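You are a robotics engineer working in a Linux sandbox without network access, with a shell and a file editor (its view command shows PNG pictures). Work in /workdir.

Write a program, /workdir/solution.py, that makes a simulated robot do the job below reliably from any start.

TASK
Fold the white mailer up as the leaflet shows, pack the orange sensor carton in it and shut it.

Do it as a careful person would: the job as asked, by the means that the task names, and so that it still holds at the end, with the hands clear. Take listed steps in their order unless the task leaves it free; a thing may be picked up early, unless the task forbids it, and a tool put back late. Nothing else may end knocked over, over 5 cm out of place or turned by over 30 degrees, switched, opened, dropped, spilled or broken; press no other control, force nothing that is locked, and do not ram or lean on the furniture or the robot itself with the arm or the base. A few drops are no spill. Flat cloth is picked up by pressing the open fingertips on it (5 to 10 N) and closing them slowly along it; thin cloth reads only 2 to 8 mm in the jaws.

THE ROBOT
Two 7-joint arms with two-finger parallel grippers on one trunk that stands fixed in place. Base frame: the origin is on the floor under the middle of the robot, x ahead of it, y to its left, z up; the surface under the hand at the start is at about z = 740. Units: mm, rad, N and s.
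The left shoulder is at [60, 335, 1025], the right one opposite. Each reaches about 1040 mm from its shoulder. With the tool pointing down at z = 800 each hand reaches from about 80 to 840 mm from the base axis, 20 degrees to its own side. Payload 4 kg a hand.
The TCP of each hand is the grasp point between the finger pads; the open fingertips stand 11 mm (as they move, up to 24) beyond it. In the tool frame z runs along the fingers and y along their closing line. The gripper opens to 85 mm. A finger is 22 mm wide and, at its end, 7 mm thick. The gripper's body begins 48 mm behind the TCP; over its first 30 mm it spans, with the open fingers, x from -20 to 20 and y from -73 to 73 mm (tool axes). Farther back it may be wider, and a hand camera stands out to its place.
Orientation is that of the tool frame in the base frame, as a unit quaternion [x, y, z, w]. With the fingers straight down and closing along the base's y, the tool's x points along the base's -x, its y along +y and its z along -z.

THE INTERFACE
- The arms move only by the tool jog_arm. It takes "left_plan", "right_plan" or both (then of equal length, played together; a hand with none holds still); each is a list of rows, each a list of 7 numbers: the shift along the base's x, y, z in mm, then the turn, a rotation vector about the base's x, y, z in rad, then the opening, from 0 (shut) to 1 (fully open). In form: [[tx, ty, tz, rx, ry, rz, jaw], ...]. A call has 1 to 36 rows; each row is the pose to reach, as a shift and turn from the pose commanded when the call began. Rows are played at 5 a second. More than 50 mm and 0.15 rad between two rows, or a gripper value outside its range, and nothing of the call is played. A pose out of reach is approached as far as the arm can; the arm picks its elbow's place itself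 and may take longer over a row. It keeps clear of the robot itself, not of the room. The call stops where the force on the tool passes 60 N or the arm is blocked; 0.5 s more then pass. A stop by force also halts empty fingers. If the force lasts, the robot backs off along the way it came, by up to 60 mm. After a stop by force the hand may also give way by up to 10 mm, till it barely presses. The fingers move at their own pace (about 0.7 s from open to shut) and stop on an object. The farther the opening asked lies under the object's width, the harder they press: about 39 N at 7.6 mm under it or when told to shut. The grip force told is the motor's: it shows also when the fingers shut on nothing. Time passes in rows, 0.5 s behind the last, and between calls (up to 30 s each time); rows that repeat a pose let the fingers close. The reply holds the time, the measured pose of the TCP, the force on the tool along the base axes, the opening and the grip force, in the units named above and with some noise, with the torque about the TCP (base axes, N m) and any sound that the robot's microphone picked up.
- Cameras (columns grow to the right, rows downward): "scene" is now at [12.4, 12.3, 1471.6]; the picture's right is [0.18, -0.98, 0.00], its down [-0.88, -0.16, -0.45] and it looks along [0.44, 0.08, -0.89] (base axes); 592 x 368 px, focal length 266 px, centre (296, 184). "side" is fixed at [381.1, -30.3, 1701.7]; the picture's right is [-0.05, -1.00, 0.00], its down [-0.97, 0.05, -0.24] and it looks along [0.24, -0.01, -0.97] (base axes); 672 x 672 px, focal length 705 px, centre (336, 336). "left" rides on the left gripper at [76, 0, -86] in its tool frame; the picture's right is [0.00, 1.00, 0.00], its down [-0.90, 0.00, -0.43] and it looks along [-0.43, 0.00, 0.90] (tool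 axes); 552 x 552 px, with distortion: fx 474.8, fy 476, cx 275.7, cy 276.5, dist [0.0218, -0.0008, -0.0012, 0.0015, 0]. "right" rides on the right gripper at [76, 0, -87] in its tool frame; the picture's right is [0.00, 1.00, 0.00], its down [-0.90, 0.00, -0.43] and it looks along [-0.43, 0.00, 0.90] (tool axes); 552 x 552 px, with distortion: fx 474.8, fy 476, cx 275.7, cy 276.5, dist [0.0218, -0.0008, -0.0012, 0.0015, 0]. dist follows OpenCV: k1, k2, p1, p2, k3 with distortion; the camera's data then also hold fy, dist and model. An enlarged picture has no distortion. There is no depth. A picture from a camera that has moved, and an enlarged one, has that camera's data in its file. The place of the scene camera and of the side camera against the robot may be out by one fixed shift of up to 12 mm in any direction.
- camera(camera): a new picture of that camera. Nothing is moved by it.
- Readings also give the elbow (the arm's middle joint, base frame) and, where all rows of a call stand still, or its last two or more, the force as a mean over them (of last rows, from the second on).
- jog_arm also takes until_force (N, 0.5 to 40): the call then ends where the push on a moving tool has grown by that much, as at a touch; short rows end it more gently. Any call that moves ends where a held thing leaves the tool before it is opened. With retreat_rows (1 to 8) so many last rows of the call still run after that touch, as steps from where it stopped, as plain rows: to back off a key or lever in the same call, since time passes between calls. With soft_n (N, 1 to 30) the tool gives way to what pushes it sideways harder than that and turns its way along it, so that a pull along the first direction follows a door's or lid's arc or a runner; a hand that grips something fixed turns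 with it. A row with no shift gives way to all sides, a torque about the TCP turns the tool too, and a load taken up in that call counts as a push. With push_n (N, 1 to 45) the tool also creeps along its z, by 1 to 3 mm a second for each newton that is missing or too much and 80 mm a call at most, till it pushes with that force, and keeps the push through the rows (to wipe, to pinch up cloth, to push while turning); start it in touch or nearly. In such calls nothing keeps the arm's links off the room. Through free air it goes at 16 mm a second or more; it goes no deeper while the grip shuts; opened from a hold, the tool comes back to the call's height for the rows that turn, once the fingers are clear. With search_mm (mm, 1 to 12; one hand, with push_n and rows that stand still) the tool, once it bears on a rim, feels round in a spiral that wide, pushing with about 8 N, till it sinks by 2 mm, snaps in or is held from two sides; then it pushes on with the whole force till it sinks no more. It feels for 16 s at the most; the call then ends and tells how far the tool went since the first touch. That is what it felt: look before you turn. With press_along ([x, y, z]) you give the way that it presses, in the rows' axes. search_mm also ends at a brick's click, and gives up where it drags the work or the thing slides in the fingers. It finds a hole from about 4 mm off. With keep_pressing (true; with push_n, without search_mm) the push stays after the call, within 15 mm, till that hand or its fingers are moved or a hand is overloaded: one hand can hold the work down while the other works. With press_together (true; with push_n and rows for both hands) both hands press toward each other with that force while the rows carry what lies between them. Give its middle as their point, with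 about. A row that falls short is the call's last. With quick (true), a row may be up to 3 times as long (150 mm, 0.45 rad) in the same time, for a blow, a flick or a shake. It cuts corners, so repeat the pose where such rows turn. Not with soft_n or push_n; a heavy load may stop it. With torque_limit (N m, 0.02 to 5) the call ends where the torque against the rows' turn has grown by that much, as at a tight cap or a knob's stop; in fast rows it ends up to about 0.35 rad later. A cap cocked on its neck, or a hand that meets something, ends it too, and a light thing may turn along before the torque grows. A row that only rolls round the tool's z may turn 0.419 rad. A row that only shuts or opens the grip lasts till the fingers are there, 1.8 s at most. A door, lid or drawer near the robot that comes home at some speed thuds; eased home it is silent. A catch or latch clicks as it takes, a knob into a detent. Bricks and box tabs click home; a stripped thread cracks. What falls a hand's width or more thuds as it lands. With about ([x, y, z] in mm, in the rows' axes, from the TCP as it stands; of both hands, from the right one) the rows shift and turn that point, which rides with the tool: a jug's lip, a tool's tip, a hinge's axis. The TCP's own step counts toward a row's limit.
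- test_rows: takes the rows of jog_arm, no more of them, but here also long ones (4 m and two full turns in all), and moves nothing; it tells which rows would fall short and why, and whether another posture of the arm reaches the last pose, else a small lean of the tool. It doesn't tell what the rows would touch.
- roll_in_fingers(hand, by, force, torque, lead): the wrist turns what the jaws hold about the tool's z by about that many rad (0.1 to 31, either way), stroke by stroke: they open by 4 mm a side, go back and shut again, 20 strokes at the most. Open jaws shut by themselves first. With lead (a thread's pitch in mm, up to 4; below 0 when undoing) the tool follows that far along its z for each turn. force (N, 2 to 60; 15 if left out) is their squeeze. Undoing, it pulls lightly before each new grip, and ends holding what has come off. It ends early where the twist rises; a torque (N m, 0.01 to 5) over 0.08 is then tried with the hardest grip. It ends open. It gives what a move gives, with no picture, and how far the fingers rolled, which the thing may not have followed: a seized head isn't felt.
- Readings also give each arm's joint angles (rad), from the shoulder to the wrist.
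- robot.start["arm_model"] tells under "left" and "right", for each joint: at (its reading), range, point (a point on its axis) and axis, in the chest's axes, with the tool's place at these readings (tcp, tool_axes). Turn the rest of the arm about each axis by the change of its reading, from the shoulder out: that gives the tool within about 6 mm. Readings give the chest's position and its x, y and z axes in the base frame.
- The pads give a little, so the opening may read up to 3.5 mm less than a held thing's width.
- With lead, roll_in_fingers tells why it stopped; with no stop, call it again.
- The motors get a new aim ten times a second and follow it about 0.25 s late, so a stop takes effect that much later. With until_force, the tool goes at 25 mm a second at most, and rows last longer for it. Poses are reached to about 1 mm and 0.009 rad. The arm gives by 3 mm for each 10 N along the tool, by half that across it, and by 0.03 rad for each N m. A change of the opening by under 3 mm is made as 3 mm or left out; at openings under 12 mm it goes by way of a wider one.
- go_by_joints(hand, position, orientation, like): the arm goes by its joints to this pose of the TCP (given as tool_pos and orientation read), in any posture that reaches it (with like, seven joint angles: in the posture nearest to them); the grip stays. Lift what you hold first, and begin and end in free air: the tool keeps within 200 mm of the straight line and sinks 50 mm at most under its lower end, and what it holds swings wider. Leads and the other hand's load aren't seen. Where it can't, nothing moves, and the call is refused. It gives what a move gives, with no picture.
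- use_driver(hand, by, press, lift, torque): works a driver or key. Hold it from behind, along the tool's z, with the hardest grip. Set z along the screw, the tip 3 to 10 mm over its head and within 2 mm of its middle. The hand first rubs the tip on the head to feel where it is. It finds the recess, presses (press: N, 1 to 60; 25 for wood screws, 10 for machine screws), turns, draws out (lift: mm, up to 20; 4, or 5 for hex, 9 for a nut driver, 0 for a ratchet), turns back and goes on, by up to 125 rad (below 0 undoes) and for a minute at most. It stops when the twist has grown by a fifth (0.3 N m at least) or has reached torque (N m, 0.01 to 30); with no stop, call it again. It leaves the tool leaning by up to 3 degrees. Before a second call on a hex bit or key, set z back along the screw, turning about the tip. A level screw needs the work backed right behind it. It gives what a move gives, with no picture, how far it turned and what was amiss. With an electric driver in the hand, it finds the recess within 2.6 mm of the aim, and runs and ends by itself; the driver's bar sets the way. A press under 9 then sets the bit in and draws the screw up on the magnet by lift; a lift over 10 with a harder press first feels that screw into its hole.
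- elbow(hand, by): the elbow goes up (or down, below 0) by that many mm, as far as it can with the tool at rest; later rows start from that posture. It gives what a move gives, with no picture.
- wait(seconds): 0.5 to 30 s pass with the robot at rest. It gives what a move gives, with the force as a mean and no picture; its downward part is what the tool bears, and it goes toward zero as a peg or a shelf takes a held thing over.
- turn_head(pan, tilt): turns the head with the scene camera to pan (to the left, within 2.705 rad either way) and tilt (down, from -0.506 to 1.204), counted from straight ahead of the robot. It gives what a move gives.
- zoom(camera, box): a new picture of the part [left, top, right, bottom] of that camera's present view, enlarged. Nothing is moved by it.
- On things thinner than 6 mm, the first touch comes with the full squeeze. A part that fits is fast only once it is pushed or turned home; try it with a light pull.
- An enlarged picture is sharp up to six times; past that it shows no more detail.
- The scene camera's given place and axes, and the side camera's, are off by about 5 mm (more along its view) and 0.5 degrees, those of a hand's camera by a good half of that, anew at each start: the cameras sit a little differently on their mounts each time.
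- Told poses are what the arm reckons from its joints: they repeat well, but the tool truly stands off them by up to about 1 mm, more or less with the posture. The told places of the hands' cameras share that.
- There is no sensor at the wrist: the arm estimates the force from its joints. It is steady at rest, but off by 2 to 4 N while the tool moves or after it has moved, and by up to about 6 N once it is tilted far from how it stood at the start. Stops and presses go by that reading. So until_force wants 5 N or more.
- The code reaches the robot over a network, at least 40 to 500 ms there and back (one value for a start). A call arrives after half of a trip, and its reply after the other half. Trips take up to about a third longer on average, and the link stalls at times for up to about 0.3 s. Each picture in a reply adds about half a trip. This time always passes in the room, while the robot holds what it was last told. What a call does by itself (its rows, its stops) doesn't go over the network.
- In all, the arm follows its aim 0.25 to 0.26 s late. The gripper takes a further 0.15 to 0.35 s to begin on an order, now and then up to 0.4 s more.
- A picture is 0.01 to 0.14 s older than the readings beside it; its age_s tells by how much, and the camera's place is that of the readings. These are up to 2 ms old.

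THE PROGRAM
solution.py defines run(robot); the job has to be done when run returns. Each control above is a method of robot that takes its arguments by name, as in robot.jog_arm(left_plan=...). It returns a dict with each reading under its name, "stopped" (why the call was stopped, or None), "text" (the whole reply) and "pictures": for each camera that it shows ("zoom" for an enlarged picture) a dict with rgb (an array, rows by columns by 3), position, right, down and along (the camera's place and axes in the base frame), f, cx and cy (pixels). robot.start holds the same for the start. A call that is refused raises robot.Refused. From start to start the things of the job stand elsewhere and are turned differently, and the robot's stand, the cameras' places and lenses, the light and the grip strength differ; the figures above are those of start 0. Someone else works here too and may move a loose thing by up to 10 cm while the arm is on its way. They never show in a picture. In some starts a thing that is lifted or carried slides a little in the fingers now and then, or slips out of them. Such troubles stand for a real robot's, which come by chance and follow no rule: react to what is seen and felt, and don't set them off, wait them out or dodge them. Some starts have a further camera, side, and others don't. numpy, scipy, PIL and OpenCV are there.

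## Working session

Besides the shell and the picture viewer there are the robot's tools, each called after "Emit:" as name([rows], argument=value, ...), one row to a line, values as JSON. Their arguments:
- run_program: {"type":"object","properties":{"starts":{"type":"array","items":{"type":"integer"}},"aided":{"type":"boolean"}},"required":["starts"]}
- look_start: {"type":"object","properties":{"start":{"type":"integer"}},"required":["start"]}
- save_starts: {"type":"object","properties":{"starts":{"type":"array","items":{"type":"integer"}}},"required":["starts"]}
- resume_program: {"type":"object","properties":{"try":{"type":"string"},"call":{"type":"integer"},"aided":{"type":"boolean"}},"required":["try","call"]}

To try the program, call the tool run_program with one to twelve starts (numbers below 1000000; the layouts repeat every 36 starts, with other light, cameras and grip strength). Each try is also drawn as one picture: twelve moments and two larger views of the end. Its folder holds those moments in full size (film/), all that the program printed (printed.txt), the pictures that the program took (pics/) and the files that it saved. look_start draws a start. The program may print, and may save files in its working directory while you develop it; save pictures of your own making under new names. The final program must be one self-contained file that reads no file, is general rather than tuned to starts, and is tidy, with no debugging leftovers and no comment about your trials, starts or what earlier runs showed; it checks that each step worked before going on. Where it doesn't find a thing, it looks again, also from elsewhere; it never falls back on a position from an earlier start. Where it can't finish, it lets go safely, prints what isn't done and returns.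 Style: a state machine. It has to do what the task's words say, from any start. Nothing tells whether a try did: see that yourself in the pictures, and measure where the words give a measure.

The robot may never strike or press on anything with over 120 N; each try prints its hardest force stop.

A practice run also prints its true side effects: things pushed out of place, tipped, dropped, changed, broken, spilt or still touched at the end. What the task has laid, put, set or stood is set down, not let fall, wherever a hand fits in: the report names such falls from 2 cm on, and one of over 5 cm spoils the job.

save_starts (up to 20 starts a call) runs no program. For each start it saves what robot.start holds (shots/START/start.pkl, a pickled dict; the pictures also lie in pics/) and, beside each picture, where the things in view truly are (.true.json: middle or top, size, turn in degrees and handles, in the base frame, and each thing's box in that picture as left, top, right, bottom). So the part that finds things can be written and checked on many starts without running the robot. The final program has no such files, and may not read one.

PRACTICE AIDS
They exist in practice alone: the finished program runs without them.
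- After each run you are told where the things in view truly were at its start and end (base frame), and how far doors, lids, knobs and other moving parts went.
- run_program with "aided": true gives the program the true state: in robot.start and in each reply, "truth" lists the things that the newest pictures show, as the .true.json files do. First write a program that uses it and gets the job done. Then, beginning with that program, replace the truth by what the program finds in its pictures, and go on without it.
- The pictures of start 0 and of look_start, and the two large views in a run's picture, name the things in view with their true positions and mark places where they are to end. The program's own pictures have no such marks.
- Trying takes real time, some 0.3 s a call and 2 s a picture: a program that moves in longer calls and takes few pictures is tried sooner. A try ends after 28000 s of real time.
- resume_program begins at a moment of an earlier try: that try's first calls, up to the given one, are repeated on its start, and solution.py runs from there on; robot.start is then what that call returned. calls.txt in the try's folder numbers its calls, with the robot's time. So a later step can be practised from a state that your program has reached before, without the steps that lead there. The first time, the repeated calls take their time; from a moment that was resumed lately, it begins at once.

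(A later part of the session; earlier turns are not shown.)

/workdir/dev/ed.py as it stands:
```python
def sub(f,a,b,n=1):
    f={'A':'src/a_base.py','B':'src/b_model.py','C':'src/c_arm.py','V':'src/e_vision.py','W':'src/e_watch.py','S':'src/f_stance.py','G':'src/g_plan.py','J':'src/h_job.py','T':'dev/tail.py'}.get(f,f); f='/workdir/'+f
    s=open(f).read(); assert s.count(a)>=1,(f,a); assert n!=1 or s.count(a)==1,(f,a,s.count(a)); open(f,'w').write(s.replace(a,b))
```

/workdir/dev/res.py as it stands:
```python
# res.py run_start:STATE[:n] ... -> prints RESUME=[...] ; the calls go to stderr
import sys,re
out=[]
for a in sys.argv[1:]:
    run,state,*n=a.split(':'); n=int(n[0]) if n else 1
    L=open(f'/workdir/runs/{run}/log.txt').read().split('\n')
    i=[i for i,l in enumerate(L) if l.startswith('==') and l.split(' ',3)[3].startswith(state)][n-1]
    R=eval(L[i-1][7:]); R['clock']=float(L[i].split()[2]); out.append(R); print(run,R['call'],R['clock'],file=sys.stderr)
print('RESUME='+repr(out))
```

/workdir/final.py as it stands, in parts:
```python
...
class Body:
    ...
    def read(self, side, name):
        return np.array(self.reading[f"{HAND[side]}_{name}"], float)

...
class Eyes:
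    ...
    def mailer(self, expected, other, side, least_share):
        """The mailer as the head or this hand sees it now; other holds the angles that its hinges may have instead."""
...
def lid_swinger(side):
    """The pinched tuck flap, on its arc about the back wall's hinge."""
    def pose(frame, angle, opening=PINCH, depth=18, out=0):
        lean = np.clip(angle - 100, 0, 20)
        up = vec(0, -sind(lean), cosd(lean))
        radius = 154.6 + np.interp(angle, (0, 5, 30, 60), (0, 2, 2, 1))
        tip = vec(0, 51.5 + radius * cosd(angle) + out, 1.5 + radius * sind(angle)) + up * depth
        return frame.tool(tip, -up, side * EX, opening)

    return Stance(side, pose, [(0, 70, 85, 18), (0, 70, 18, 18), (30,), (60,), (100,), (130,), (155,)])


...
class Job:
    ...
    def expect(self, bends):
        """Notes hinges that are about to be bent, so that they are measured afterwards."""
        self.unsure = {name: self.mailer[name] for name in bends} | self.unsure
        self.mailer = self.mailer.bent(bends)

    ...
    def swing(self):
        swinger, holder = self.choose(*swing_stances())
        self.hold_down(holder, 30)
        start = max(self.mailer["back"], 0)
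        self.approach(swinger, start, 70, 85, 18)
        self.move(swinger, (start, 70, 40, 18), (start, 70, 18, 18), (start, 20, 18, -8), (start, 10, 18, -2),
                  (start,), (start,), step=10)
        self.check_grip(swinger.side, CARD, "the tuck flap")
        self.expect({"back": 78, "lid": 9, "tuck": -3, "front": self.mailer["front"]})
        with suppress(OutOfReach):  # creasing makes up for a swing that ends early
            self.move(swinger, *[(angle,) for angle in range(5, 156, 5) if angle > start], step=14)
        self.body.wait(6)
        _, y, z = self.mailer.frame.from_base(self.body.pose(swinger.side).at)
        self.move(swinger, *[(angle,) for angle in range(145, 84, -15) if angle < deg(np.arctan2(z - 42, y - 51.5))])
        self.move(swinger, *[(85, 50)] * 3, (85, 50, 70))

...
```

```bash
cd /workdir && cat runs/062_start149/log.txt | cut -c1-230 | head -80; echo; cat runs/063_start149/log.txt | cut -c1-260 | head -60
```

```text
== 279 617 INSPECT
  mailer err -0.6,-0.8,-0.3 {fr:(85,0),ba:(87,0),Lfe:(93,0),Lbe:(91,0),Lo:(46,0),Rfe:(93,0),Rbe:(95,0),Ro:(43,0),Rw:(1,8)} share 0.72,0.74,0.72 views 1 cpu 0.3
->   @434,-14,-90.3 fr=85 ba=87 li=2 tu=2 Lfe=93 Lbe=91 Lo=46 Lr=4 Li=25 Rfe=93 Rbe=95 Ro=43 Rr=5 Ri=28 
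RESUME {'call': 281, 'fix': [-4.66371, 3.27597, -9.04675, -0.00316, -0.00161, -0.00717], 'hand': 1, 'hand_fix': [1.3909, 1.68938, -3.50958, -0.00203, 0.00228, -0.00304], 'clicks': 0, 'place': [434.155, -14.4022, 4.7074], 'bends': 
== 281 617 LOCK_SIDE 1
  282 623 L(0 2 1|30.1) R(2 0 1|30.1)  l[-55 -52 110] m0.54/J4 @435,-15,-90.0 fr=86 ba=74 li=5 Lfe=93 Lbe=91 Lo=48 Li=26 Rfe=93 Rbe=95 Ri=32 Rw=8 t0 
  glance err -0.7,-0.7,-0.2 {ba:(87,74),Ro:(42,0),Rw:(1,8)} share 0.75 views 1 cpu 0.1
  284 626 L(0 -2 -2|2.9) R(1 0 0|30.1)  l[-55 -52  32] m0.46/J4 @434,-15,-90.0 fr=90 ba=74 li=5 Lfe=93 Lbe=91 Lo=47 Li=26 Rfe=93 Rbe=95 Ro=43 Ri=32 Rw=8 t0 
  285 627 L(-4 2 23|3.2) R(2 0 1|30.1)  l[-55 -51  32] m0.47/J4 @434,-15,-90.0 fr=91 ba=74 li=5 Lfe=93 Lbe=91 Lo=47 Li=26 Rfe=93 Rbe=95 Ro=43 Ri=32 Rw=8 t0 
  glance err -0.6,0.6,-0.5 {ba:(87,74),Rw:(1,8)} share 0.72 views 1 cpu 0.1
  287 631 L(-3 1 21|2.9) R(2 -1 1|0.0)  r[185 -10 130] m0.37/J4 @435,-15,-90.0 fr=90 ba=74 li=5 Lfe=93 Lbe=91 Lo=47 Li=26 Rfe=93 Rbe=95 Ro=43 Ri=32 Rw=8 t0 
  288 633 L(-3 2 22|2.9) R(2 -6 5|0.0)  r[ 90 -10  67] m0.46/J4 @435,-15,-90.0 fr=90 ba=74 li=5 Lfe=93 Lbe=91 Lo=47 Li=26 Rfe=100 Rbe=95 Ro=91 Rr=12 Ri=56 Rw=8 t0 
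  289 634 L(-4 2 23|2.9) R(0 -5 6|0.0)  r[85 -9 65] m0.46/J4 @435,-15,-90.0 fr=90 ba=74 li=5 Lfe=93 Lbe=91 Lo=47 Li=26 Rfe=104 Rbe=95 Ro=91 Rr=16 Ri=69 Rw=8 t0 
  290 635 L(-3 2 22|2.9) R(-0 -5 13|0.0)  r[82 -9 62] m0.46/J4 @435,-15,-90.0 fr=90 ba=74 li=5 Lfe=93 Lbe=91 Lo=47 Li=26 Rfe=110 Rbe=95 Ro=91 Rr=42 Ri=51 Rw=8 t0 
  291 636 L(-3 2 23|2.9) R(-1 -8 19|0.0)  r[80 -9 60] m0.47/J4 @435,-15,-90.0 fr=90 ba=74 li=5 Lfe=93 Lbe=91 Lo=47 Li=26 Rfe=114 Rbe=99 Ro=91 Rr=62 Ri=42 Rw=8 t0 
  292 637 L(-3 2 23|2.9) R(-3 -9 28|0.0)  r[80 -9 59] m0.47/J4 @435,-15,-90.0 fr=90 ba=74 li=5 Lfe=93 Lbe=91 Lo=47 Li=26 Rfe=117 Rbe=100 Ro=91 Rr=66 Ri=42 Rw=8 t0 
  293 644 L(-3 4 23|2.9) R(-2 -8 28|0.0)  @435,-15,-90.0 fr=90 ba=74 li=5 Lfe=93 Lbe=91 Lo=47 Li=26 Rfe=117 Rbe=104 Ro=91 Rr=72 Ri=28 Rw=8 t0 
  294 647 L(-3 2 22|2.9) R(1 0 0|0.0)  r[170  -9 130] m0.39/J4 @435,-15,-90.0 fr=90 ba=76 li=5 Lfe=93 Lbe=91 Lo=47 Li=26 Rfe=117 Rbe=104 Ro=52 Rr=40 Ri=33 Rw=8 t0 
  295 651 L(-2 2 21|2.9) R(1 0 3|62.4)  r[191 -13 124] m0.28/J7 @435,-15,-90.0 fr=90 ba=76 li=5 Lfe=93 Lbe=91 Lo=47 Li=26 Rfe=117 Rbe=104 Ro=52 Rr=40 Ri=33 Rw=8 t0 
  296 652 L(-2 2 22|2.9) R(2 0 2|62.4)  r[191 -13  62] m0.39/J7 @435,-15,-90.0 fr=90 ba=76 li=5 Lfe=93 Lbe=91 Lo=47 Li=26 Rfe=93 Rbe=95 Ro=52 Rr=40 Ri=33 Rw=8 t0 
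  297 656 L(-2 2 21|2.9) R(1 0 6|62.7)  r[ 88 -12  47] m0.12/J7 @436,-16,-90.0 fr=90 ba=76 li=5 Lfe=93 Lbe=91 Lo=47 Li=26 Rfe=93 Rbe=99 Ro=87 Rr=50 Ri=67 Rw=8 t0 
  298 658 L(-2 1 22|2.9) R(1 -1 2|52.8)  r[ 84 -12  45] m0.11/J7 @436,-16,-90.0 fr=90 ba=76 li=5 Lfe=93 Lbe=91 Lo=47 Li=26 Rfe=93 Rbe=91 Ro=85 Rr=56 Ri=65 Rw=8 t0 
  299 659 L(-2 1 21|2.9) R(0 -0 2|45.1)  r[ 79 -12  44] m0.10/J7 @436,-16,-90.0 fr=90 ba=77 li=5 Lfe=93 Lbe=91 Lo=47 Li=26 Rfe=93 Rbe=88 Ro=84 Rr=58 Ri=63 Rw=8 t0 
  300 660 L(-2 2 21|2.9) R(1 -1 2|38.7)  r[ 75 -12  43] m0.06/J7 @436,-16,-90.0 fr=90 ba=77 li=5 Lfe=93 Lbe=91 Lo=47 Li=26 Rfe=93 Rbe=88 Ro=87 Rr=59 Ri=64 Rw=8 t0 
  301 661 L(-2 2 22|2.9) R(0 1 4|38.4)  r[ 75 -12  27] m0.06/J7 @436,-16,-90.0 fr=90 ba=77 li=5 Lfe=93 Lbe=91 Lo=47 Li=26 Rfe=93 Rbe=90 Ro=88 Rr=66 Ri=73 Rw=8 t0 
  302 663 L(-2 1 21|2.9) R(1 -0 4|29.1)  r[ 77 -12  23] m0.07/J7 @436,-16,-90.0 fr=90 ba=77 li=5 Lfe=93 Lbe=91 Lo=47 Li=26 Rfe=93 Rbe=92 Ro=90 Rr=63 Ri=87 Rw=8 t0 
  303 664 L(-2 1 22|2.9) R(0 1 4|20.8)  r[ 81 -12  22] m0.08/J7 @436,-16,-90.0 fr=90 ba=77 li=5 Lfe=93 Lbe=91 Lo=47 Li=26 Rfe=93 Rbe=91 Ro=90 Rr=61 Ri=101 Rw=8 t0 
  304 666 L(-1 1 20|2.9) R(0 1 1|24.0)  r[ 83 -12  23] m0.10/J7 @436,-16,-90.0 fr=90 ba=78 li=5 Lfe=93 Lbe=91 Lo=47 Li=26 Rfe=90 Rbe=89 Ro=89 Rr=53 Ri=107 Rw=8 t0 ['stopped in row 2 (right hand): the held thing left the tool; the 
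  305 667 L(-1 1 21|2.9) R(-1 -0 4|15.2)  r[ 84 -12  23] m0.11/J7 @436,-16,-90.0 fr=90 ba=78 li=5 Lfe=93 Lbe=91 Lo=47 Li=26 Rfe=90 Rbe=90 Ro=90 Rr=53 Ri=116 Rw=8 t0 
  306 668 L(-1 1 21|2.9) R(-0 -1 -2|9.1)  r[ 87 -12  23] m0.10/J7 @436,-16,-90.0 fr=91 ba=78 li=5 Lfe=93 Lbe=91 Lo=47 Li=26 Rfe=90 Rbe=90 Ro=90 Rr=57 Ri=122 Rw=8 t1 
  307 669 L(-2 1 21|2.9) R(1 6 -2|9.1)  r[ 87 -12  23] m0.13/J7 @436,-16,-90.0 fr=91 ba=79 li=5 Lfe=93 Lbe=91 Lo=47 Li=26 Rfe=90 Rbe=90 Ro=90 Rr=57 Ri=122 Rw=8 t1 
  308 670 L(-1 0 20|2.9) R(0 6 1|14.7)  r[ 89 -12  23] m0.15/J7 @436,-16,-90.0 fr=90 ba=79 li=5 Lfe=93 Lbe=91 Lo=47 Li=26 Rfe=90 Rbe=90 Ro=90 Rr=56 Ri=121 Rw=8 t0 
  309 671 L(-1 -1 22|2.9) R(1 4 4|14.4)  r[ 90 -11  14] m0.15/J7 @436,-17,-90.0 fr=90 ba=79 li=5 Lfe=93 Lbe=91 Lo=47 Li=26 Rfe=90 Rbe=90 Ro=90 Rr=57 Ri=122 Rw=8 t0 
  310 673 L(-2 -1 21|2.9) R(0 -0 -1|29.6)  r[ 85 -12  91] m0.10/J7 @436,-17,-90.0 fr=90 ba=79 li=5 Lfe=93 Lbe=91 Lo=47 Li=26 Rfe=90 Rbe=87 Ro=52 Rr=40 Ri=70 Rw=8 t0 
  311 677 L(-2 -1 22|2.9) R(1 -0 1|0.0)  r[82 -9 94] m0.50/J4 @436,-17,-90.0 fr=90 ba=79 li=5 Lfe=93 Lbe=91 Lo=47 Li=26 Rfe=90 Rbe=87 Ro=52 Rr=40 Ri=70 Rw=8 t0 
  312 678 L(-2 -0 21|2.9) R(1 1 2|0.0)  r[ 82 -10  64] m0.46/J4 @436,-17,-90.0 fr=90 ba=79 li=5 Lfe=93 Lbe=91 Lo=47 Li=26 Rfe=90 Rbe=87 Ro=51 Rr=41 Ri=75 Rw=8 t0 
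  313 679 L(-1 -1 20|2.9) R(-4 6 24|0.0)  r[ 75 -10  59] m0.45/J4 @436,-17,-90.0 fr=90 ba=79 li=5 Lfe=93 Lbe=91 Lo=47 Li=26 Rfe=90 Rbe=102 Ro=58 Rr=32 Ri=86 Rw=8 t0 
  314 680 L(-2 1 22|2.9) R(1 1 -0|0.0)  r[ 82 -11 110] m0.50/J4 @436,-17,-90.0 fr=90 ba=79 li=5 Lfe=93 Lbe=91 Lo=47 Li=26 Rfe=90 Rbe=89 Ro=51 Rr=35 Ri=70 Rw=8 t0 
SETBACK the tab did not click home
== 314 680 WITHDRAW
  315 683 L(1 1 -1|28.0) R(1 1 0|0.0)  l[-75 -52 116] m0.50/J4 @436,-17,-90.0 fr=90 ba=79 li=5 Lfe=93 Lbe=91 Lo=47 Li=26 Rfe=90 Rbe=89 Ro=51 Rr=35 Ri=70 Rw=8 t0 
  316 687 L(-1 1 -0|30.7) R(1 2 1|30.1)  l[-414  -18  276] m0.75/J6 r[385 -11 277] m0.76/J6 @436,-17,-90.0 fr=90 ba=79 li=5 Lfe=93 Lbe=91 Lo=47 Li=26 Rfe=90 Rbe=89 Ro=51 Rr=35 Ri=70 Rw=8 t0 
== 316 687 INSPECT
  mailer err -0.5,0.5,-0.4 {Rbe:(95,89),Rr:(56,35),Ri:(52,70),Rw:(1,8)} share 0.89,0.79 views 1 cpu 1.6
->  LOCK_SIDE 1 @437,-16,-90.4 fr=88 ba=83 Lfe=92 Lbe=90 Lo=45 Lr=4 Li=25 Rfe=93 Rbe=95 Ro=48 Rr=56 Ri=52 
RESUME {'call': 318, 'fix': [-4.66371, 3.27597, -9.04675, -0.00316, -0.00161, -0.00717], 'hand': 1, 'hand_fix': [1.3909, 1.68938, -3.50958, -0.00203, 0.00228, -0.00304], 'clicks': 0, 'place': [436.5237, -16.4899, 4.706], 'bends': 
== 318 687 LOCK_SIDE 1
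  319 693 L(2 1 1|30.7) R(1 0 1|30.1)  l[-54 -52 110] m0.55/J4 @436,-17,-90.0 fr=90 ba=80 li=5 Lfe=93 Lbe=91 Lo=47 Li=26 Rfe=90 Rbe=89 Ro=51 Rr=35 Ri=70 Rw=8 t0 
  glance err -0.2,0.3,-0.2 {Rbe:(95,89),Rr:(56,35),Ri:(52,70),Rw:(1,8)} share 0.86 views 1 cpu 0.1
  321 696 L(-0 -1 2|2.9) R(1 0 1|30.1)  l[-56 -51  33] m0.47/J4 @437,-16,-90.0 fr=90 ba=80 li=5 Lfe=93 Lbe=91 Lo=47 Li=26 Rfe=90 Rbe=89 Ro=51 Rr=35 Ri=70 Rw=8 t0 
  322 697 L(-4 3 22|2.9) R(1 0 1|30.1)  l[-56 -50  32] m0.48/J4 @438,-17,-90.0 fr=90 ba=80 li=5 Lfe=93 Lbe=91 Lo=47 Li=26 Rfe=90 Rbe=89 Ro=51 Rr=35 Ri=70 Rw=8 t0 
  glance err -0.5,-0.0,-0.0 {li:(-1,5),Rbe:(95,89),Rr:(56,35),Ri:(53,70),Rw:(1,8)} share 0.85 views 1 cpu 0.1
  324 703 L(-2 2 21|2.9) R(2 -1 1|62.1)  r[207 -13 138] m0.56/J4 @438,-17,-90.0 fr=90 ba=80 li=5 Lfe=93 Lbe=91 Lo=47 Li=26 Rfe=90 Rbe=89 Ro=51 Rr=35 Ri=70 Rw=8 t0 
  325 704 L(-3 2 22|2.9) R(0 -0 2|62.1)  r[191 -12 125] m0.45/J7 @438,-17,-90.0 fr=90 ba=80 li=5 Lfe=93 Lbe=91 Lo=47 Li=26 Rfe=90 Rbe=89 Ro=51 Rr=35 Ri=70 Rw=8 t0 
  326 705 L(-2 3 20|2.9) R(2 1 2|62.1)  r[191 -12  62] m0.48/J4 @438,-17,-90.0 fr=90 ba=80 li=5 Lfe=93 Lbe=91 Lo=47 Li=26 Rfe=90 Rbe=89 Ro=51 Rr=35 Ri=70 Rw=8 t0 
  327 709 L(-2 3 19|2.9) R(0 5 15|63.7)  r[ 83 -12  52] m0.15/J7 @438,-17,-90.0 fr=90 ba=80 li=5 Lfe=93 Lbe=91 Lo=47 Li=26 Rfe=90 Rbe=124 Ro=72 Rr=34 Ri=82 Rw=8 t0 
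  328 710 L(-2 2 20|2.9) R(-2 6 13|55.2)  r[ 78 -12  51] m0.13/J7 @438,-17,-90.0 fr=90 ba=80 li=5 Lfe=93 Lbe=91 Lo=47 Li=26 Rfe=90 Rbe=128 Ro=74 Rr=29 Ri=87 Rw=8 t0 
  329 711 L(-2 3 22|2.9) R(-0 1 14|47.2)  r[ 76 -11  50] m0.10/J7 @438,-17,-90.0 fr=90 ba=80 li=5 Lfe=93 Lbe=91 Lo=47 Li=26 Rfe=90 Rbe=136 Ro=80 Rr=18 Ri=97 Rw=8 t0 
  330 712 L(-2 2 22|2.9) R(-1 -6 18|41.6)  r[ 76 -11  50] m0.09/J7 @438,-17,-90.0 fr=90 ba=80 li=4 Lfe=93 Lbe=91 Lo=47 Li=26 Rfe=90 Rbe=141 Ro=83 Rr=6 Ri=108 Rw=4 t0 
  331 713 L(0 0 19|2.9) R(-8 -8 48|41.3)  r[ 74 -11  48] m0.10/J7 @438,-17,-90.0 fr=90 ba=80 Lfe=93 Lbe=91 Lo=47 Li=26 Rfe=90 Rbe=145 Ro=85 Rr=3 Ri=110 Rw=-5 t0 
  332 714 L(-2 2 23|2.9) R(-9 -6 55|40.0)  r[ 74 -11  48] m0.10/J7 @438,-17,-90.0 fr=90 ba=80 Lfe=93 Lbe=91 Lo=47 Li=26 Rfe=90 Rbe=144 Ro=86 Rr=-2 Ri=115 Rw=-5 t0 
  333 715 L(-1 2 22|2.9) R(-8 2 53|40.0)  r[ 73 -11  47] m0.12/J7 @439,-17,-90.0 fr=90 ba=80 li=2 Lfe=93 Lbe=91 Lo=47 Li=26 Rfe=90 Rbe=143 Ro=87 Rr=-2 Ri=115 Rw=-5 t0 
  334 716 L(-1 2 21|2.9) R(-7 6 48|40.0)  r[ 73 -11  47] m0.12/J7 @439,-17,-90.0 fr=90 ba=80 li=2 Lfe=93 Lbe=91 Lo=47 Li=26 Rfe=90 Rbe=142 Ro=87 Rr=-2 Ri=115 Rw=-5 t0 
  335 717 L(-1 1 21|2.9) R(-5 9 43|39.7)  r[ 73 -11  47] m0.12/J7 @439,-17,-90.0 fr=90 ba=80 li=2 Lfe=93 Lbe=91 Lo=47 Li=26 Rfe=90 Rbe=141 Ro=87 Rr=-2 Ri=116 Rw=-5 t0 
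  336 718 L(-0 1 22|2.9) R(-5 18 41|40.3)  r[ 74 -11  47] m0.14/J7 @439,-18,-90.0 fr=90 ba=80 li=2 Lfe=93 Lbe=91 Lo=47 Li=26 Rfe=90 Rbe=139 Ro=87 Rr=-2 Ri=116 Rw=-4 t0 
  337 719 L(-0 2 23|3.2) R(-7 20 45|40.3)  r[ 74 -11  47] m0.15/J7 @439,-18,-90.0 fr=90 ba=80 li=3 Lfe=93 Lbe=91 Lo=47 Li=26 Rfe=90 Rbe=136 Ro=86 Ri=116 Rw=-2 t0 
  338 720 L(-1 1 3|2.9) R(1 -4 8|38.4)  r[74 -9 47] m0.19/J7 @440,-17,-90.0 fr=90 ba=80 li=2 Lfe=93 Lbe=91 Lo=47 Li=26 Rfe=90 Rbe=136 Ro=87 Rr=-6 Ri=120 Rw=-5 t0 ['stopped in row 3 (right hand): the force on the tool passed its li
SETBACK stopped in row 3 (right hand): the force on the tool passed its limit at 65 N (the readings are from after the stop)
== 338 720 WITHDRAW
  339 722 L(0 3 2|2.9) R(0 -0 0|13.6)  r[ 80  -9 113] m0.11/J7 @441,-22,-90.0 fr=89 ba=80 li=5 Lfe=93 Lbe=91 Lo=47 Li=26 Rfe=90 Rbe=95 Ro=52 Rr=3 Ri=71 t5 ['stopped in row 5 (right hand): the held thing left the tool; the commande
  340 723 L(0 3 1|2.9) R(1 1 -1|13.6)  r[ 81  -9 142] m0.12/J7 @441,-21,-90.0 fr=89 ba=90 li=5 tu=-4 Lfe=93 Lbe=91 Lo=47 Li=26 Rfe=90 Rbe=95 Ro=52 Rr=3 Ri=71 t5 
  341 726 L(1 -0 -2|28.0) R(0 1 -0|13.6)  l[-73 -49 129] m0.53/J4 @442,-19,-90.0 fr=89 ba=90 li=5 tu=-4 Lfe=93 Lbe=91 Lo=47 Li=26 Rfe=90 Rbe=95 Ro=52 Rr=3 Ri=71 t0 
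  342 730 L(1 -1 0|30.7) R(1 2 -0|30.4)  l[-388  -21  264] m0.75/J4 r[358 -17 266] m0.76/J4 @442,-19,-90.0 fr=89 ba=90 li=5 tu=-4 Lfe=93 Lbe=91 Lo=47 Li=26 Rfe=90 Rbe=95 Ro=52 Rr=3 Ri=71 t0 
  343 732 L(0 0 -0|30.7) R(1 1 -0|30.4)  l[-416  -19  277] m0.74/J6 r[383 -18 276] m0.76/J6 @442,-19,-90.0 fr=89 ba=90 li=5 tu=-4 Lfe=93 Lbe=91 Lo=47 Li=26 Rfe=90 Rbe=95 Ro=52 Rr=3 Ri=71 t0 
== 343 732 INSPECT
  mailer err 0.2,0.1,0.2 {ba:(83,90),li:(-2,5),Ro:(44,52),Rr:(53,3),Ri:(28,71)} share 0.64,0.72,0.73 views 1 cpu 3.5
->  LOCK_SIDE 1 @442,-19,-89.8 fr=85 ba=83 li=-2 Lfe=92 Lbe=89 Lo=45 Lr=4 Li=25 Rfe=91 Rbe=94 Ro=44 Rr=53 Ri=28 

== 225 505 INSPECT
  mailer err -0.9,-0.7,0.0 {fr:(86,0),ba:(91,0),Lfe:(92,0),Lbe:(90,0),Rfe:(93,0),Rbe:(92,0)} share 0.92 views 1 cpu 0.1
->   @432,-18,-90.0 fr=86 ba=91 li=5 tu=2 Lfe=92 Lbe=90 Lw=2 Rfe=93 Rbe=92 
RESUME {'call': 227, 'fix': [-4.66371, 3.27597, -9.04675, -0.00316, -0.00161, -0.00717], 'hand': 1, 'hand_fix': [1.3909, 1.68938, -3.50958, -0.00203, 0.00228, -0.00304], 'clicks': 0, 'place': [432.2741, -18.1082, 4.7132], 'bends': {'front': 85.5, 'back': 90.5,
== 227 505 RAISE_SIDE 1
  228 512 L(-1 -1 -0|0.0) R(2 1 0|30.1)  l[-57 -34 109] m0.50/J4 @433,-19,-90.0 fr=86 ba=90 li=6 Lfe=93 Lbe=91 Rfe=93 Rbe=95 t0 
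  229 513 L(1 0 1|0.0) R(2 0 0|30.1)  l[-23 -37  93] m0.53/J4 @433,-19,-90.0 fr=86 ba=90 li=6 Lfe=93 Lbe=91 Rfe=93 Rbe=95 t0 
  glance err -0.7,-0.8,0.0 {} share 0.98 views 1 cpu 0.1
  231 515 L(-1 2 5|0.0) R(2 1 0|30.1)  l[-22 -10   5] m0.53/J4 @433,-19,-90.0 fr=86 ba=90 li=6 Lfe=93 Lbe=91 Rfe=93 Rbe=95 t0 
  232 516 L(-7 7 30|0.0) R(2 0 0|30.1)  l[-22  -9   4] m0.54/J4 @433,-19,-90.0 fr=86 ba=90 li=6 Lfe=93 Lbe=91 Rfe=93 Rbe=95 t0 
  glance err -0.7,-0.6,0.1 {} share 0.96 views 1 cpu 0.1
  234 520 L(-6 6 27|0.0) R(1 -1 1|32.8)  r[220  -3  71] m0.49/J4 @433,-19,-90.0 fr=86 ba=90 li=6 Lfe=93 Lbe=91 Rfe=93 Rbe=95 t0 
  235 522 L(-6 6 28|0.0) R(0 -1 2|32.8)  r[220  -3   8] m0.44/J4 @434,-19,-90.0 fr=86 ba=90 li=6 Lfe=93 Lbe=91 Rfe=93 Rbe=95 t0 
  236 522 L(-6 6 27|0.0) R(1 0 2|32.8)  r[219  -3  -1] m0.44/J4 @434,-19,-90.0 fr=86 ba=90 li=6 Lfe=93 Lbe=91 Rfe=93 Rbe=95 t0 
  237 524 L(-6 6 28|0.0) R(1 -12 1|32.0)  r[215  -3   0] m0.44/J4 @434,-19,-90.0 fr=86 ba=90 li=6 Lfe=93 Lbe=91 Rfe=93 Rbe=95 t0 
  238 525 L(-6 7 27|0.0) R(1 -12 1|32.0)  r[215  -3   0] m0.44/J4 @434,-19,-90.0 fr=86 ba=90 li=6 Lfe=93 Lbe=91 Rfe=93 Rbe=95 t0 
  239 526 L(-6 7 27|0.0) R(1 -12 1|32.0)  r[215  -3   0] m0.44/J4 @434,-19,-90.0 fr=86 ba=90 li=6 Lfe=93 Lbe=91 Rfe=93 Rbe=95 t0 
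  240 527 L(-6 7 27|0.0) R(1 -11 -1|32.0)  r[214  -3   3] m0.45/J4 @434,-19,-90.0 fr=86 ba=90 li=6 Lfe=93 Lbe=91 Rfe=93 Rbe=95 t0 
  241 528 L(-6 7 27|0.0) R(1 -11 -2|32.0)  r[214  -3   5] m0.45/J4 @434,-19,-90.0 fr=86 ba=90 li=6 Lfe=93 Lbe=91 Rfe=93 Rbe=95 t0 
  242 531 L(-6 7 28|0.0) R(1 -2 4|32.0)  r[158  -3  54] m0.54/J4 @434,-19,-90.0 fr=86 ba=90 li=6 Lfe=93 Lbe=91 Rfe=93 Rbe=95 Rr=6 Ri=89 t0 
  243 532 L(-6 7 28|0.0) R(1 -2 2|32.0)  @434,-19,-90.0 fr=86 ba=90 li=6 Lfe=93 Lbe=91 Rfe=93 Rbe=95 Rr=8 Ri=88 t0 
  244 534 L(-6 6 27|0.0) R(1 0 -0|32.0)  r[157  -3  71] m0.55/J4 @434,-19,-90.0 fr=86 ba=90 li=6 Lfe=93 Lbe=91 Rfe=93 Rbe=95 Ri=45 t0 
  245 538 L(-6 7 27|0.0) R(1 1 1|78.4)  r[175 -15  87] m0.39/J7 @434,-19,-90.0 fr=86 ba=90 li=6 Lfe=93 Lbe=91 Rfe=93 Rbe=95 Ri=45 t0 
  246 542 L(-6 6 27|0.0) R(-2 -6 3|3.2)  r[150 -15  21] m0.42/J7 @434,-19,-90.0 fr=86 ba=90 li=6 Lfe=93 Lbe=91 Rfe=93 Rbe=95 Ro=5 Rr=8 Ri=77 t0 
  247 546 L(-2 16 29|0.0) R(0 -35 6|3.2)  r[109 -12  83] m0.17/J7 @437,-10,-90.0 fr=86 ba=90 li=6 Lfe=93 Lbe=91 Lo=5 Rfe=93 Rbe=95 Ro=58 Ri=28 t4 
  248 549 L(-1 8 27|0.0) R(2 -1 -7|3.2)  @436,-16,-90.0 fr=86 ba=75 li=5 Lfe=93 Lbe=91 Rfe=93 Rbe=95 Ro=88 Rr=-4 Ri=6 Rw=7 t0 
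  249 551 L(-2 3 28|0.0) R(1 -0 -1|44.0)  r[135 -15 122] m0.21/J7 @436,-20,-90.0 fr=86 ba=75 li=5 Lfe=93 Lbe=91 Rfe=93 Rbe=95 Ro=43 Ri=34 Rw=7 t0 
== 249 551 WITHDRAW
  250 553 L(-0 -1 0|0.0) R(1 -1 -1|44.0)  l[-34 -27  85] m0.52/J4 @435,-19,-90.0 fr=86 ba=75 li=5 Lfe=93 Lbe=91 Rfe=93 Rbe=95 Ro=43 Ri=34 Rw=7 t0 
  251 558 L(0 -0 1|30.1) R(2 2 1|30.1)  l[-387  -12  260] m0.73/J4 r[360 -13 264] m0.76/J4 @435,-19,-90.0 fr=86 ba=75 li=5 Lfe=93 Lbe=91 Rfe=93 Rbe=95 Ro=43 Ri=34 Rw=7 t0 
  252 559 L(-1 -2 -1|30.1) R(2 2 0|30.1)  l[-418  -11  276] m0.73/J6 r[381 -13 277] m0.76/J6 @435,-19,-90.0 fr=86 ba=75 li=5 Lfe=93 Lbe=91 Rfe=93 Rbe=95 Ro=43 Ri=34 Rw=7 t0 
== 252 559 INSPECT
  mailer err -0.5,-1.1,-0.3 {ba:(88,75),Rr:(9,1),Ri:(27,34)} share 0.72,0.72,0.73 views 1 cpu 3.1
->  RAISE_SIDE 1 @434,-18,-90.3 fr=86 ba=88 li=3 Lfe=93 Lbe=91 Lw=2 Rfe=93 Rbe=96 Ro=42 Rr=9 Ri=27 
RESUME {'call': 254, 'fix': [-4.66371, 3.27597, -9.04675, -0.00316, -0.00161, -0.00717], 'hand': 1, 'hand_fix': [1.3909, 1.68938, -3.50958, -0.00203, 0.00228, -0.00304], 'clicks': 0, 'place': [433.9444, -18.4501, 4.7065], 'bends': {'front': 85.6, 'back': 87.5,
```

```bash
cd /workdir && cat src/c_arm.py
```

```text
# ---------------------------------------------------------------- the arms

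FINGER_BALLS, TIP_BALLS = [7, 8, 9, 12, 13, 14], [7, 12]


def hand_balls(pose):
    """Balls (x, y, z, radius) that cover a hand with its camera and wrist."""
    half, tip = pose.jaw / 2, tip_length(pose.jaw)
    balls = [(0, 0, -85, 42), (0, 0, -125, 44), (0, 0, -165, 46), (0, 0, -205, 50),
             (81, 0, -100, 33), (55, 0, -100, 26), (-40, 0, -102, 30)]
    for s in SIDES:
        balls += [(0, s * (half + 4), tip - 8, 12), (0, s * (half + 6), tip - 26, 14),
                  (0, s * (half * 0.8 + 22), tip - 48, 18), (0, s * 50, -58, 26), (60, s * 24, -155, 31)]
    balls = np.array(balls, float)
    return np.c_[balls[:, :3] @ pose.axes.T + pose.at, balls[:, 3]]


def ball_gap(a, b):
    return (np.linalg.norm(a[:, None, :3] - b[:, :3], axis=2) - a[:, None, 3] - b[:, 3]).min(initial=np.inf)


def fingertips(pose):
    return pose.at + vec(*[(0, s * (pose.jaw / 2 + 4), tip_length(pose.jaw)) for s in SIDES]) @ pose.axes.T


def over_table(balls):
    return (balls[:, 2] - balls[:, 3]).min() - TABLE_Z


class Arm:
    """The kinematics of one arm."""

    def __init__(self, model, chest, chest_axes):
        self.zero = np.array(model["at"])
        self.limits = np.array(model["range"])
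        self.points = np.array(model["point"]) @ chest_axes + chest
        self.joint_axes = unit(model["axis"]) @ chest_axes
        self.tcp = np.array(model["tcp"]) @ chest_axes + chest
        tool_axes = np.array(model["tool_axes"]) @ chest_axes
        self.tool_axes = axes(tool_axes[2], tool_axes[0])
        self.span = np.linalg.norm(np.diff(self.points[1::2], axis=0), axis=1).sum()
        self.hand_length = np.linalg.norm(self.tcp - self.points[5])

    def forward(self, joints):
        """The tool's place and axes, and a point and the axis of each joint."""
        turn, shift = np.eye(3), np.zeros(3)
        points, joint_axes = np.empty((2, 7, 3))
        for i, angle in enumerate(joints - self.zero):
            points[i], joint_axes[i] = turn @ self.points[i] + shift, turn @ self.joint_axes[i]
            turn = turn @ rot(self.joint_axes[i] * angle)
            shift = points[i] - turn @ self.points[i]
        return turn @ self.tcp + shift, turn @ self.tool_axes, points, joint_axes

    def follow(self, pose, joints):
        """The joints that the arm comes to from these for the pose, or None."""
        if self.slack(pose) < 0:
            return None
        low, high = self.limits.T
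        for i in range(40):
            at, tool_axes, points, joint_axes = self.forward(joints)
            error = np.r_[(pose.at - at) / 300, cv2.Rodrigues(pose.axes @ tool_axes.T)[0].ravel()]
            if np.abs(error).max() < 1e-3 and i > 8:
                break
            jacobian = np.r_[np.cross(joint_axes, at - points).T / 300, joint_axes.T]
            inverse = jacobian.T @ np.linalg.inv(jacobian @ jacobian.T + 1e-3 * np.eye(6))
            off_limits = -0.3 * ((2 * joints - low - high) / (high - low)) ** 7
            step = inverse @ error + (np.eye(7) - inverse @ jacobian) @ off_limits
            joints = np.clip(joints + step * min(1, 0.4 / (np.abs(step).max() + 1e-9)), low, high)
        return joints if np.abs(error).max() < 5e-3 else None

    def reach(self, pose, joints):
        """Like follow, but the wrist may roll the other way round."""
        found = [self.follow(pose, np.r_[joints[:6], roll]) for roll in (joints[6], 0, -1.8, 1.8)]
        return min((q for q in found if q is not None), default=None,
                   key=lambda q: 0.3 * np.abs(q - joints)[:6].sum() - 5 * min(self.margin(q), 0.4))

    def slack(self, pose):
        """How far the wrist is from being too near to the shoulder, or too far from it."""
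        distance = np.linalg.norm(pose.at - pose.axes[:, 2] * self.hand_length - self.points[1])
        return min(distance - 0.35 * self.span, self.span - 3 - distance)

    def margin(self, joints):
        return np.minimum(joints - self.limits[:, 0], self.limits[:, 1] - joints).min()

    def balls(self, joints, pose):
        """Balls that cover the arm and its hand."""
        points = self.forward(joints)[2]
        links = np.r_[np.linspace(points[1], points[3], 12), np.linspace(points[3], points[5], 10)]
        return np.r_[np.c_[links, np.full(len(links), 58)], hand_balls(pose)]


def between(a, b, share):
    return Pose(a.at + (b.at - a.at) * share, rot(rotvec(b.axes @ a.axes.T) * share) @ a.axes, b.jaw)


def raised(pose, by):
    return pose._replace(at=pose.at + EZ * by)


def rest_pose(side):
    return Pose(vec(420, -side * 400, TABLE_Z + 300), axes(-EZ, EX), 30)


class Body:
    """The robot's two hands, moved along ways of poses in the base frame."""

    def __init__(self, robot):
        self.robot, self.reading, self.clicks = robot, robot.start, 0
        chest = np.array(robot.start["chest position"]), np.array(robot.start["chest axes"])
        self.arms = {s: Arm(robot.start["arm_model"][HAND[s]], *chest) for s in SIDES}
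        self.aim = {s: self.pose(s) for s in SIDES}

    def call(self, control, **arguments):
        try:
            reply = getattr(self.robot, control)(**arguments)
        except self.robot.Refused as refusal:
            raise Setback(f"{control} was refused: {refusal}")
        if "left_tool_pos" in reply:
            self.reading = reply
        self.clicks += "click" in reply["text"]
        return reply

    def read(self, side, name):
        return np.array(self.reading[f"{HAND[side]}_{name}"], float)

    def pose(self, side):
        return Pose(self.read(side, "tool_pos"), Rotation.from_quat(self.read(side, "orientation")).as_matrix(),
                    self.width(side))

    def width(self, side):
        return float(self.read(side, "gripper_width"))

    def holds(self, side):
        return self.width(side) > self.aim[side].jaw + 1.5

    def joints(self, side):
        return self.read(side, "joint angles")

    def balls(self, side):
        return self.arms[side].balls(self.joints(side), self.pose(side))

    def settle(self, side):
        """Takes the hand's measured pose as the one that it was last told."""
        self.aim[side] = self.pose(side)._replace(jaw=self.aim[side].jaw)

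    def wait(self, seconds):
        self.call("wait", seconds=seconds)

    def go(self, side, way, step=30, **options):
        return self.go_both({side: way}, step, **options)

    def go_both(self, ways, step=30, turn=0.12, **options):
        """Moves the hands through their poses in step; returns whether they got to the end without a touch."""
        rows = self.cut_into_rows(ways, step, turn)
        while rows:
            batch = []
            for row in rows[:36]:
                if any(np.linalg.norm(rotvec(row[s].axes @ self.aim[s].axes.T)) > 2.9 for s in ways):
                    break
                batch.append(row)
            plans = {HAND[s] + "_plan": [self.plan_row(s, row[s]) for row in batch] for s in ways}
            reply = self.call("jog_arm", **plans, **options)
            if reply["stopped"]:
                rows = rows[self.note_stop(batch, reply["stopped"]):]
                if "as much as was asked" in reply["stopped"]:
                    return False
                if "left the tool" not in reply["stopped"]:
                    raise Setback(reply["stopped"].split(";")[0])
            else:
                self.aim.update(batch[-1])
                rows = rows[len(batch):]
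                if "short by" in reply["text"]:
                    for side in ways:
                        self.settle(side)
                    raise OutOfReach("a pose was out of reach")
        return True

    def cut_into_rows(self, ways, step, turn):
        rows, last = [], {s: self.aim[s] for s in ways}
        for i in range(max(map(len, ways.values()))):
            goal = {s: way[min(i, len(way) - 1)] for s, way in ways.items()}
            count = max(max(np.linalg.norm(goal[s].at - last[s].at) / step,
                            np.linalg.norm(rotvec(goal[s].axes @ last[s].axes.T)) / turn) for s in ways)
            count = max(1, int(np.ceil(count - 1e-6)))
            rows += [{s: between(last[s], goal[s], (k + 1) / count) for s in ways} for k in range(count)]
            last = goal
        return rows

    def plan_row(self, side, pose):
        aim = self.aim[side]
        return np.r_[pose.at - aim.at, rotvec(pose.axes @ aim.axes.T), np.clip(pose.jaw / FULL_OPENING, 0, 1)].tolist()

    def note_stop(self, batch, reason):
        """A stop leaves both hands aiming at where they are; returns how many rows were played in full."""
        row = re.search(r"row (\d+)", reason)
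        played = min(int(row.group(1)) if row else len(batch), len(batch)) - 1
        self.aim.update(batch[played])
        for side in SIDES:
            self.settle(side)
        return played

    def bear_down(self, side, force):
        """The hand presses down, and keeps doing so until it is moved again."""
        self.go(side, [self.aim[side]] * 3, push_n=force, keep_pressing=True, press_along=[0, 0, -1])
        self.settle(side)

    def route(self, side, goal, room, low):
        """A way to the goal that leaves the hand some room; a low one goes round things rather than over them."""
        arm, start, joints = self.arms[side], self.aim[side], self.joints(side)
        end = arm.reach(goal, joints)
        if end is None:
            raise OutOfReach("a pose is out of reach")
        shares = np.arange(1, 9) / 8
        turns = [arm.forward(joints + (end - joints) * share)[1] for share in shares[:-1]] + [goal.axes]
        wanted = min(25, room(hand_balls(start)), room(hand_balls(goal))) - 3
        top, best = max(start.at[2], goal.at[2]), (-np.inf, None)
        across = unit(np.cross(EZ, goal.at - start.at) + 1e-6)
        detours = [(start, goal)]
        if low:
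            detours += [[pose._replace(at=pose.at + across * s * shift) for pose in (start, goal)]
                        for shift in range(30, 181, 30) for s in SIDES]
        detours += [[raised(pose, top + rise - pose.at[2]) for pose in (start, goal)] for rise in (0, 50, 100, 160)]
        for a, b in detours:
            way = [Pose(a.at + (b.at - a.at) * share, turn, goal.jaw) for share, turn in zip(shares, turns)]
            way = [a] * (a is not start) + way + [goal] * (b is not goal)
            checks = [between(p, q, share) for p, q in zip([start] + way, way) for share in (0.33, 0.67, 1)]
            least = min(room(hand_balls(pose)) if arm.slack(pose) > 0 else -999 for pose in checks)
            if least >= wanted:
                return way
            best = max(best, (least, way), key=lambda entry: entry[0])
        return best[1]

    def travel(self, goals, room, low=False):
        """Takes hands through free air to their goals; room tells how far a hand's balls are from things."""
        ways = {}
        for side, goal in goals.items():
            self.settle(side)
            other = self.balls(-side)
            ways[side] = self.route(side, goal, lambda balls: min(room(balls), ball_gap(balls, other)), low)
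        self.go_both(ways, step=48, turn=0.145)
        for side in goals:
            self.settle(side)
```

```bash
cd /workdir && cat dev/build.sh; ls runs/0*/log.txt | wc -l; ls data/*.txt 2>/dev/null | wc -l; ls data | head -40; for f in runs/05[4-9]*/log.txt runs/061*/log.txt; do python3 - $f <<'P'
import sys,re
L=open(sys.argv[1]).read().split('\n')
def g(l,k):
    m=re.search(r' '+k+r'=(-?\d+)',l); return int(m.group(1)) if m else 0
out=[]
for i,l in enumerate(L):
    if l.startswith('==') and 'SWING' in l:
        rows=[]
        for m in L[i+1:]:
            if m.startswith('=='): break
            if '@' in m and not 'glance' in m: rows.append((g(m,'ba'),g(m,'li'),g(m,'tu')))
        out.append(rows[-5:])
    if l.startswith('==') and 'RAISE_SIDE' in l:
        for m in L[i+1:]:
            if '@' in m and not 'glance' in m: out.append((g(m,'ba'),g(m,'li'))); break
if out: print(sys.argv[1][5:-8],*out)
P
done
```

```text
#!/bin/bash
# usage: build.sh [extra python lines appended after the tail]
cd /workdir; for f in src/[a-h]_*.py; do cat $f; echo; echo; done | python3 -c "
import sys,re; print(re.sub(r'\n{4,}','\n\n\n',sys.stdin.read()).rstrip())" > final.py
cat final.py dev/tail.py > solution.py; for l in "$@"; do echo "$l" >> solution.py; done; python3 -m py_compile solution.py && wc -l final.py
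69
67
final_060.py
log_051_0.txt
log_051_14.txt
log_051_25.txt
log_051_33.txt
log_052_0.txt
log_052_19.txt
log_052_20.txt
log_052_25.txt
log_052_33.txt
log_052_4.txt
log_053_0.txt
log_053_14.txt
log_053_19.txt
log_053_25.txt
log_053_33.txt
log_053_7.txt
log_054_37.txt
log_054_38.txt
log_054_39.txt
log_054_41.txt
log_054_42.txt
log_054_43.txt
log_054_49.txt
log_054_55.txt
log_054_58.txt
log_054_69.txt
log_054_70.txt
log_054_71.txt
log_055_101.txt
log_055_107.txt
log_055_73.txt
log_055_76.txt
log_055_79.txt
log_055_80.txt
log_055_81.txt
log_055_84.txt
log_055_87.txt
log_055_88.txt
log_055_91.txt
054_start38 [(0, 0, 89), (139, 24, -51), (140, 22, -51), (78, 10, 0), (78, 9, -3)] (85, 8) (85, 8)
054_start39 [(0, 0, 90), (139, 25, -52), (141, 22, -52), (78, 10, 0), (78, 9, -2)] (87, 7) (87, 7)
054_start41 [(0, 0, 89), (139, 24, -52), (141, 21, -52), (78, 11, 0), (78, 9, -3)] (87, 7) (87, 7)
054_start42 [(0, 0, 89), (139, 24, -52), (141, 22, -51), (78, 11, 0), (78, 9, -2)] (88, 8) (88, 8)
054_start43 [(-4, 0, 90), (137, 25, -54), (138, 24, -55), (73, 15, 0), (74, 11, -5)]
054_start49 [(0, 0, 89), (139, 24, -52), (141, 22, -52), (78, 10, 0), (78, 9, -3)] (86, 8) (86, 8)
054_start55 [(0, 0, 90), (139, 24, -52), (141, 21, -52), (78, 10, 2), (78, 9, -3)] (87, 7) (87, 7)
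054_start58 [(0, 0, 89), (139, 25, -52), (140, 23, -52), (77, 12, 0), (77, 10, -3)] (86, 8) (86, 8)
054_start69 [(0, 0, 89), (138, 16, -42), (139, 14, -42), (82, 6, 2), (80, 4, 2)] (86, 2) (86, 2)
054_start70 [(0, 0, 89), (139, 25, -52), (141, 22, -52), (78, 11, 0), (78, 9, -3)] (88, 8) (88, 8)
054_start71 [(0, 0, 89), (139, 24, -52), (141, 21, -52), (79, 10, 0), (78, 9, -2)] (85, 8) (85, 8)
055_start101 [(0, 0, 89), (139, 25, -52), (141, 22, -51), (79, 11, 0), (78, 9, -2)] (87, 7) (87, 7)
055_start107 [(0, 0, 89), (139, 24, -52), (141, 21, -52), (78, 10, 2), (78, 9, -3)] (85, 8) (85, 8)
055_start73 [(0, 0, 89), (138, 25, -52), (140, 22, -52), (78, 11, 0), (78, 10, -2)] (89, 8) (82, 6)
055_start76 [(0, 0, 89), (139, 25, -52), (140, 23, -52), (78, 11, 0), (77, 10, -3)] (84, 8) (84, 8)
055_start79 [(0, 0, 90), (139, 24, -51), (141, 21, -51), (79, 10, 2), (79, 9, 0)] (89, 7) (88, 7)
055_start81 [(0, 0, 90), (139, 25, -52), (141, 22, -52), (78, 11, 0), (78, 9, -3)] (89, 8) (88, 8)
055_start84 [(0, 0, 89), (139, 25, -52), (141, 22, -52), (78, 11, 0), (78, 9, -3)] (88, 7) (88, 7)
055_start87 [(0, 0, 89), (139, 23, -50), (142, 20, -50), (79, 8, 2), (79, 8, 0)] (88, 6) (88, 6)
055_start88 [(0, 0, 89), (139, 23, -50), (141, 20, -50), (79, 9, 2), (79, 8, 0)] (86, 7) (86, 7)
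055_start91 [(0, 0, 89), (139, 24, -52), (141, 22, -52), (79, 10, 0), (79, 9, -3)] (87, 7) (87, 7)
055_start93 [(0, 0, 89), (139, 24, -52), (141, 22, -52), (78, 10, 0), (78, 9, -3)] (87, 7) (87, 7)
056_start115 [(0, 0, 90), (139, 24, -52), (141, 21, -51), (78, 10, 0), (78, 9, -2)] (89, 7) (88, 7)
056_start116 [(0, 0, 90), (139, 24, -52), (141, 21, -51), (79, 9, 2), (79, 9, -2)] (88, 7) (87, 7)
056_start118 [(0, 0, 90), (139, 24, -52), (141, 21, -51), (78, 10, 2), (78, 9, -3)] (77, 9) (78, 9) (79, 8) (77, 8) (79, 8) (75, 10)
056_start119 [(0, 0, 90), (139, 25, -52), (141, 22, -52), (78, 11, 0), (78, 9, -3)]
056_start125 [(0, 0, 90), (139, 23, -51), (141, 20, -51), (79, 9, 0), (79, 8, -2)] (87, 7) (87, 7)
056_start126 [(0, 0, 90), (139, 24, -51), (141, 22, -51), (78, 10, 0), (78, 9, -2)] (78, 11) (72, 12) (86, -2) (84, -2) (84, -2) (84, -2)
056_start128 [(0, 0, 90), (139, 24, -51), (141, 21, -51), (79, 10, 0), (78, 9, -2)] (88, 7) (88, 7)
056_start131 [(0, 0, 90), (139, 25, -53), (141, 22, -52), (78, 10, 0), (78, 9, -3)] (78, 13) (71, 15)
056_start132 [(0, 0, 90), (139, 24, -52), (142, 20, -51), (79, 9, 0), (79, 9, 0)] (85, 8) (85, 8)
056_start134 [(0, 0, 90), (139, 25, -52), (141, 22, -52), (78, 11, 0), (78, 10, -3)]
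056_start135 [(0, 0, 89), (139, 24, -51), (141, 21, -51), (78, 9, 2), (78, 9, -2)] (87, 8) (87, 8)
056_start136 [(0, 0, 89), (139, 25, -52), (141, 22, -52), (78, 10, 2), (78, 10, -3)] (86, 7) (86, 7)
057_start109 [(0, 0, 89), (139, 24, -52), (141, 21, -52), (79, 9, 0), (79, 9, -3)] (88, 7) (88, 7)
057_start110 [(0, 0, 90), (139, 24, -52), (141, 22, -52), (79, 10, 0), (78, 9, -2)] (88, 8) (88, 8)
057_start118 [(0, 0, 90), (139, 24, -52), (141, 22, -52), (78, 11, 0), (78, 9, -2)] (88, 8) (88, 8)
057_start119 [(0, 0, 90), (139, 24, -52), (142, 21, -51), (79, 10, 2), (78, 9, -2)] (88, 8) (88, 8)
057_start126 [(0, 0, 90), (138, 24, -51), (141, 22, -51), (78, 10, 2), (78, 9, -2)] (89, 8) (88, 8)
057_start131 [(0, 0, 90), (139, 24, -52), (141, 21, -51), (78, 10, 2), (78, 9, -2)] (88, 7) (88, 7)
057_start132 [(0, 0, 89), (139, 24, -52), (141, 22, -52), (78, 10, 0), (78, 9, -3)] (88, 8) (88, 8)
057_start134 [(0, 0, 90), (139, 24, -52), (141, 22, -51), (78, 10, 2), (78, 9, -2)] (88, 8) (88, 8)
057_start137 [(0, 0, 90), (139, 24, -52), (141, 22, -51), (78, 10, 2), (79, 9, -2)] (87, 8) (87, 8)
057_start138 [(0, 0, 90), (139, 24, -51), (141, 21, -51), (79, 9, 2), (79, 9, -2)] (89, 7) (88, 7)
057_start139 [(0, 0, 90), (139, 24, -51), (141, 22, -51), (78, 10, 2), (78, 9, -2)] (88, 7) (88, 7)
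057_start140 [(0, 0, 90), (139, 24, -52), (140, 22, -51), (78, 10, 0), (78, 9, -2)] (87, 7) (87, 7)
061_start149 [(0, 0, 90), (139, 19, -46), (141, 16, -46), (82, 7, 0), (81, 6, 0)] (88, 5) (88, 5)
```

```bash
cd /workdir && python3 - <<'P'
exec(open('dev/ed.py').read())
sub('J','''for angle in range(5, 156, 5) if angle > start]''','''for angle in range(5, 141, 5) if angle > start]''')
sub('J','''for angle in range(145, 84, -15) if''','''for angle in range(130, 84, -15) if''')
sub('J','''self.expect({"back": 78, "lid": 9, "tuck": -3, "front": self.mailer["front"]})''','''self.expect({"back": 79, "lid": 2, "tuck": 2, "front": self.mailer["front"]})''')
sub('S','''(60,), (100,), (130,), (155,)])''','''(60,), (100,), (120,), (140,)])''')
P
R=$(python3 dev/res.py "057_start126:SWING" "057_start138:SWING"); dev/build.sh "$R" 'STOP="FOLD_EARS"'; ls runs/057_start126
```

```text
1914 final.py
calls.txt
film
film.png
log.txt
looks.pkl
pics
printed.txt
solution.py057_start126 93 163.0
057_start138 93 198.0
```

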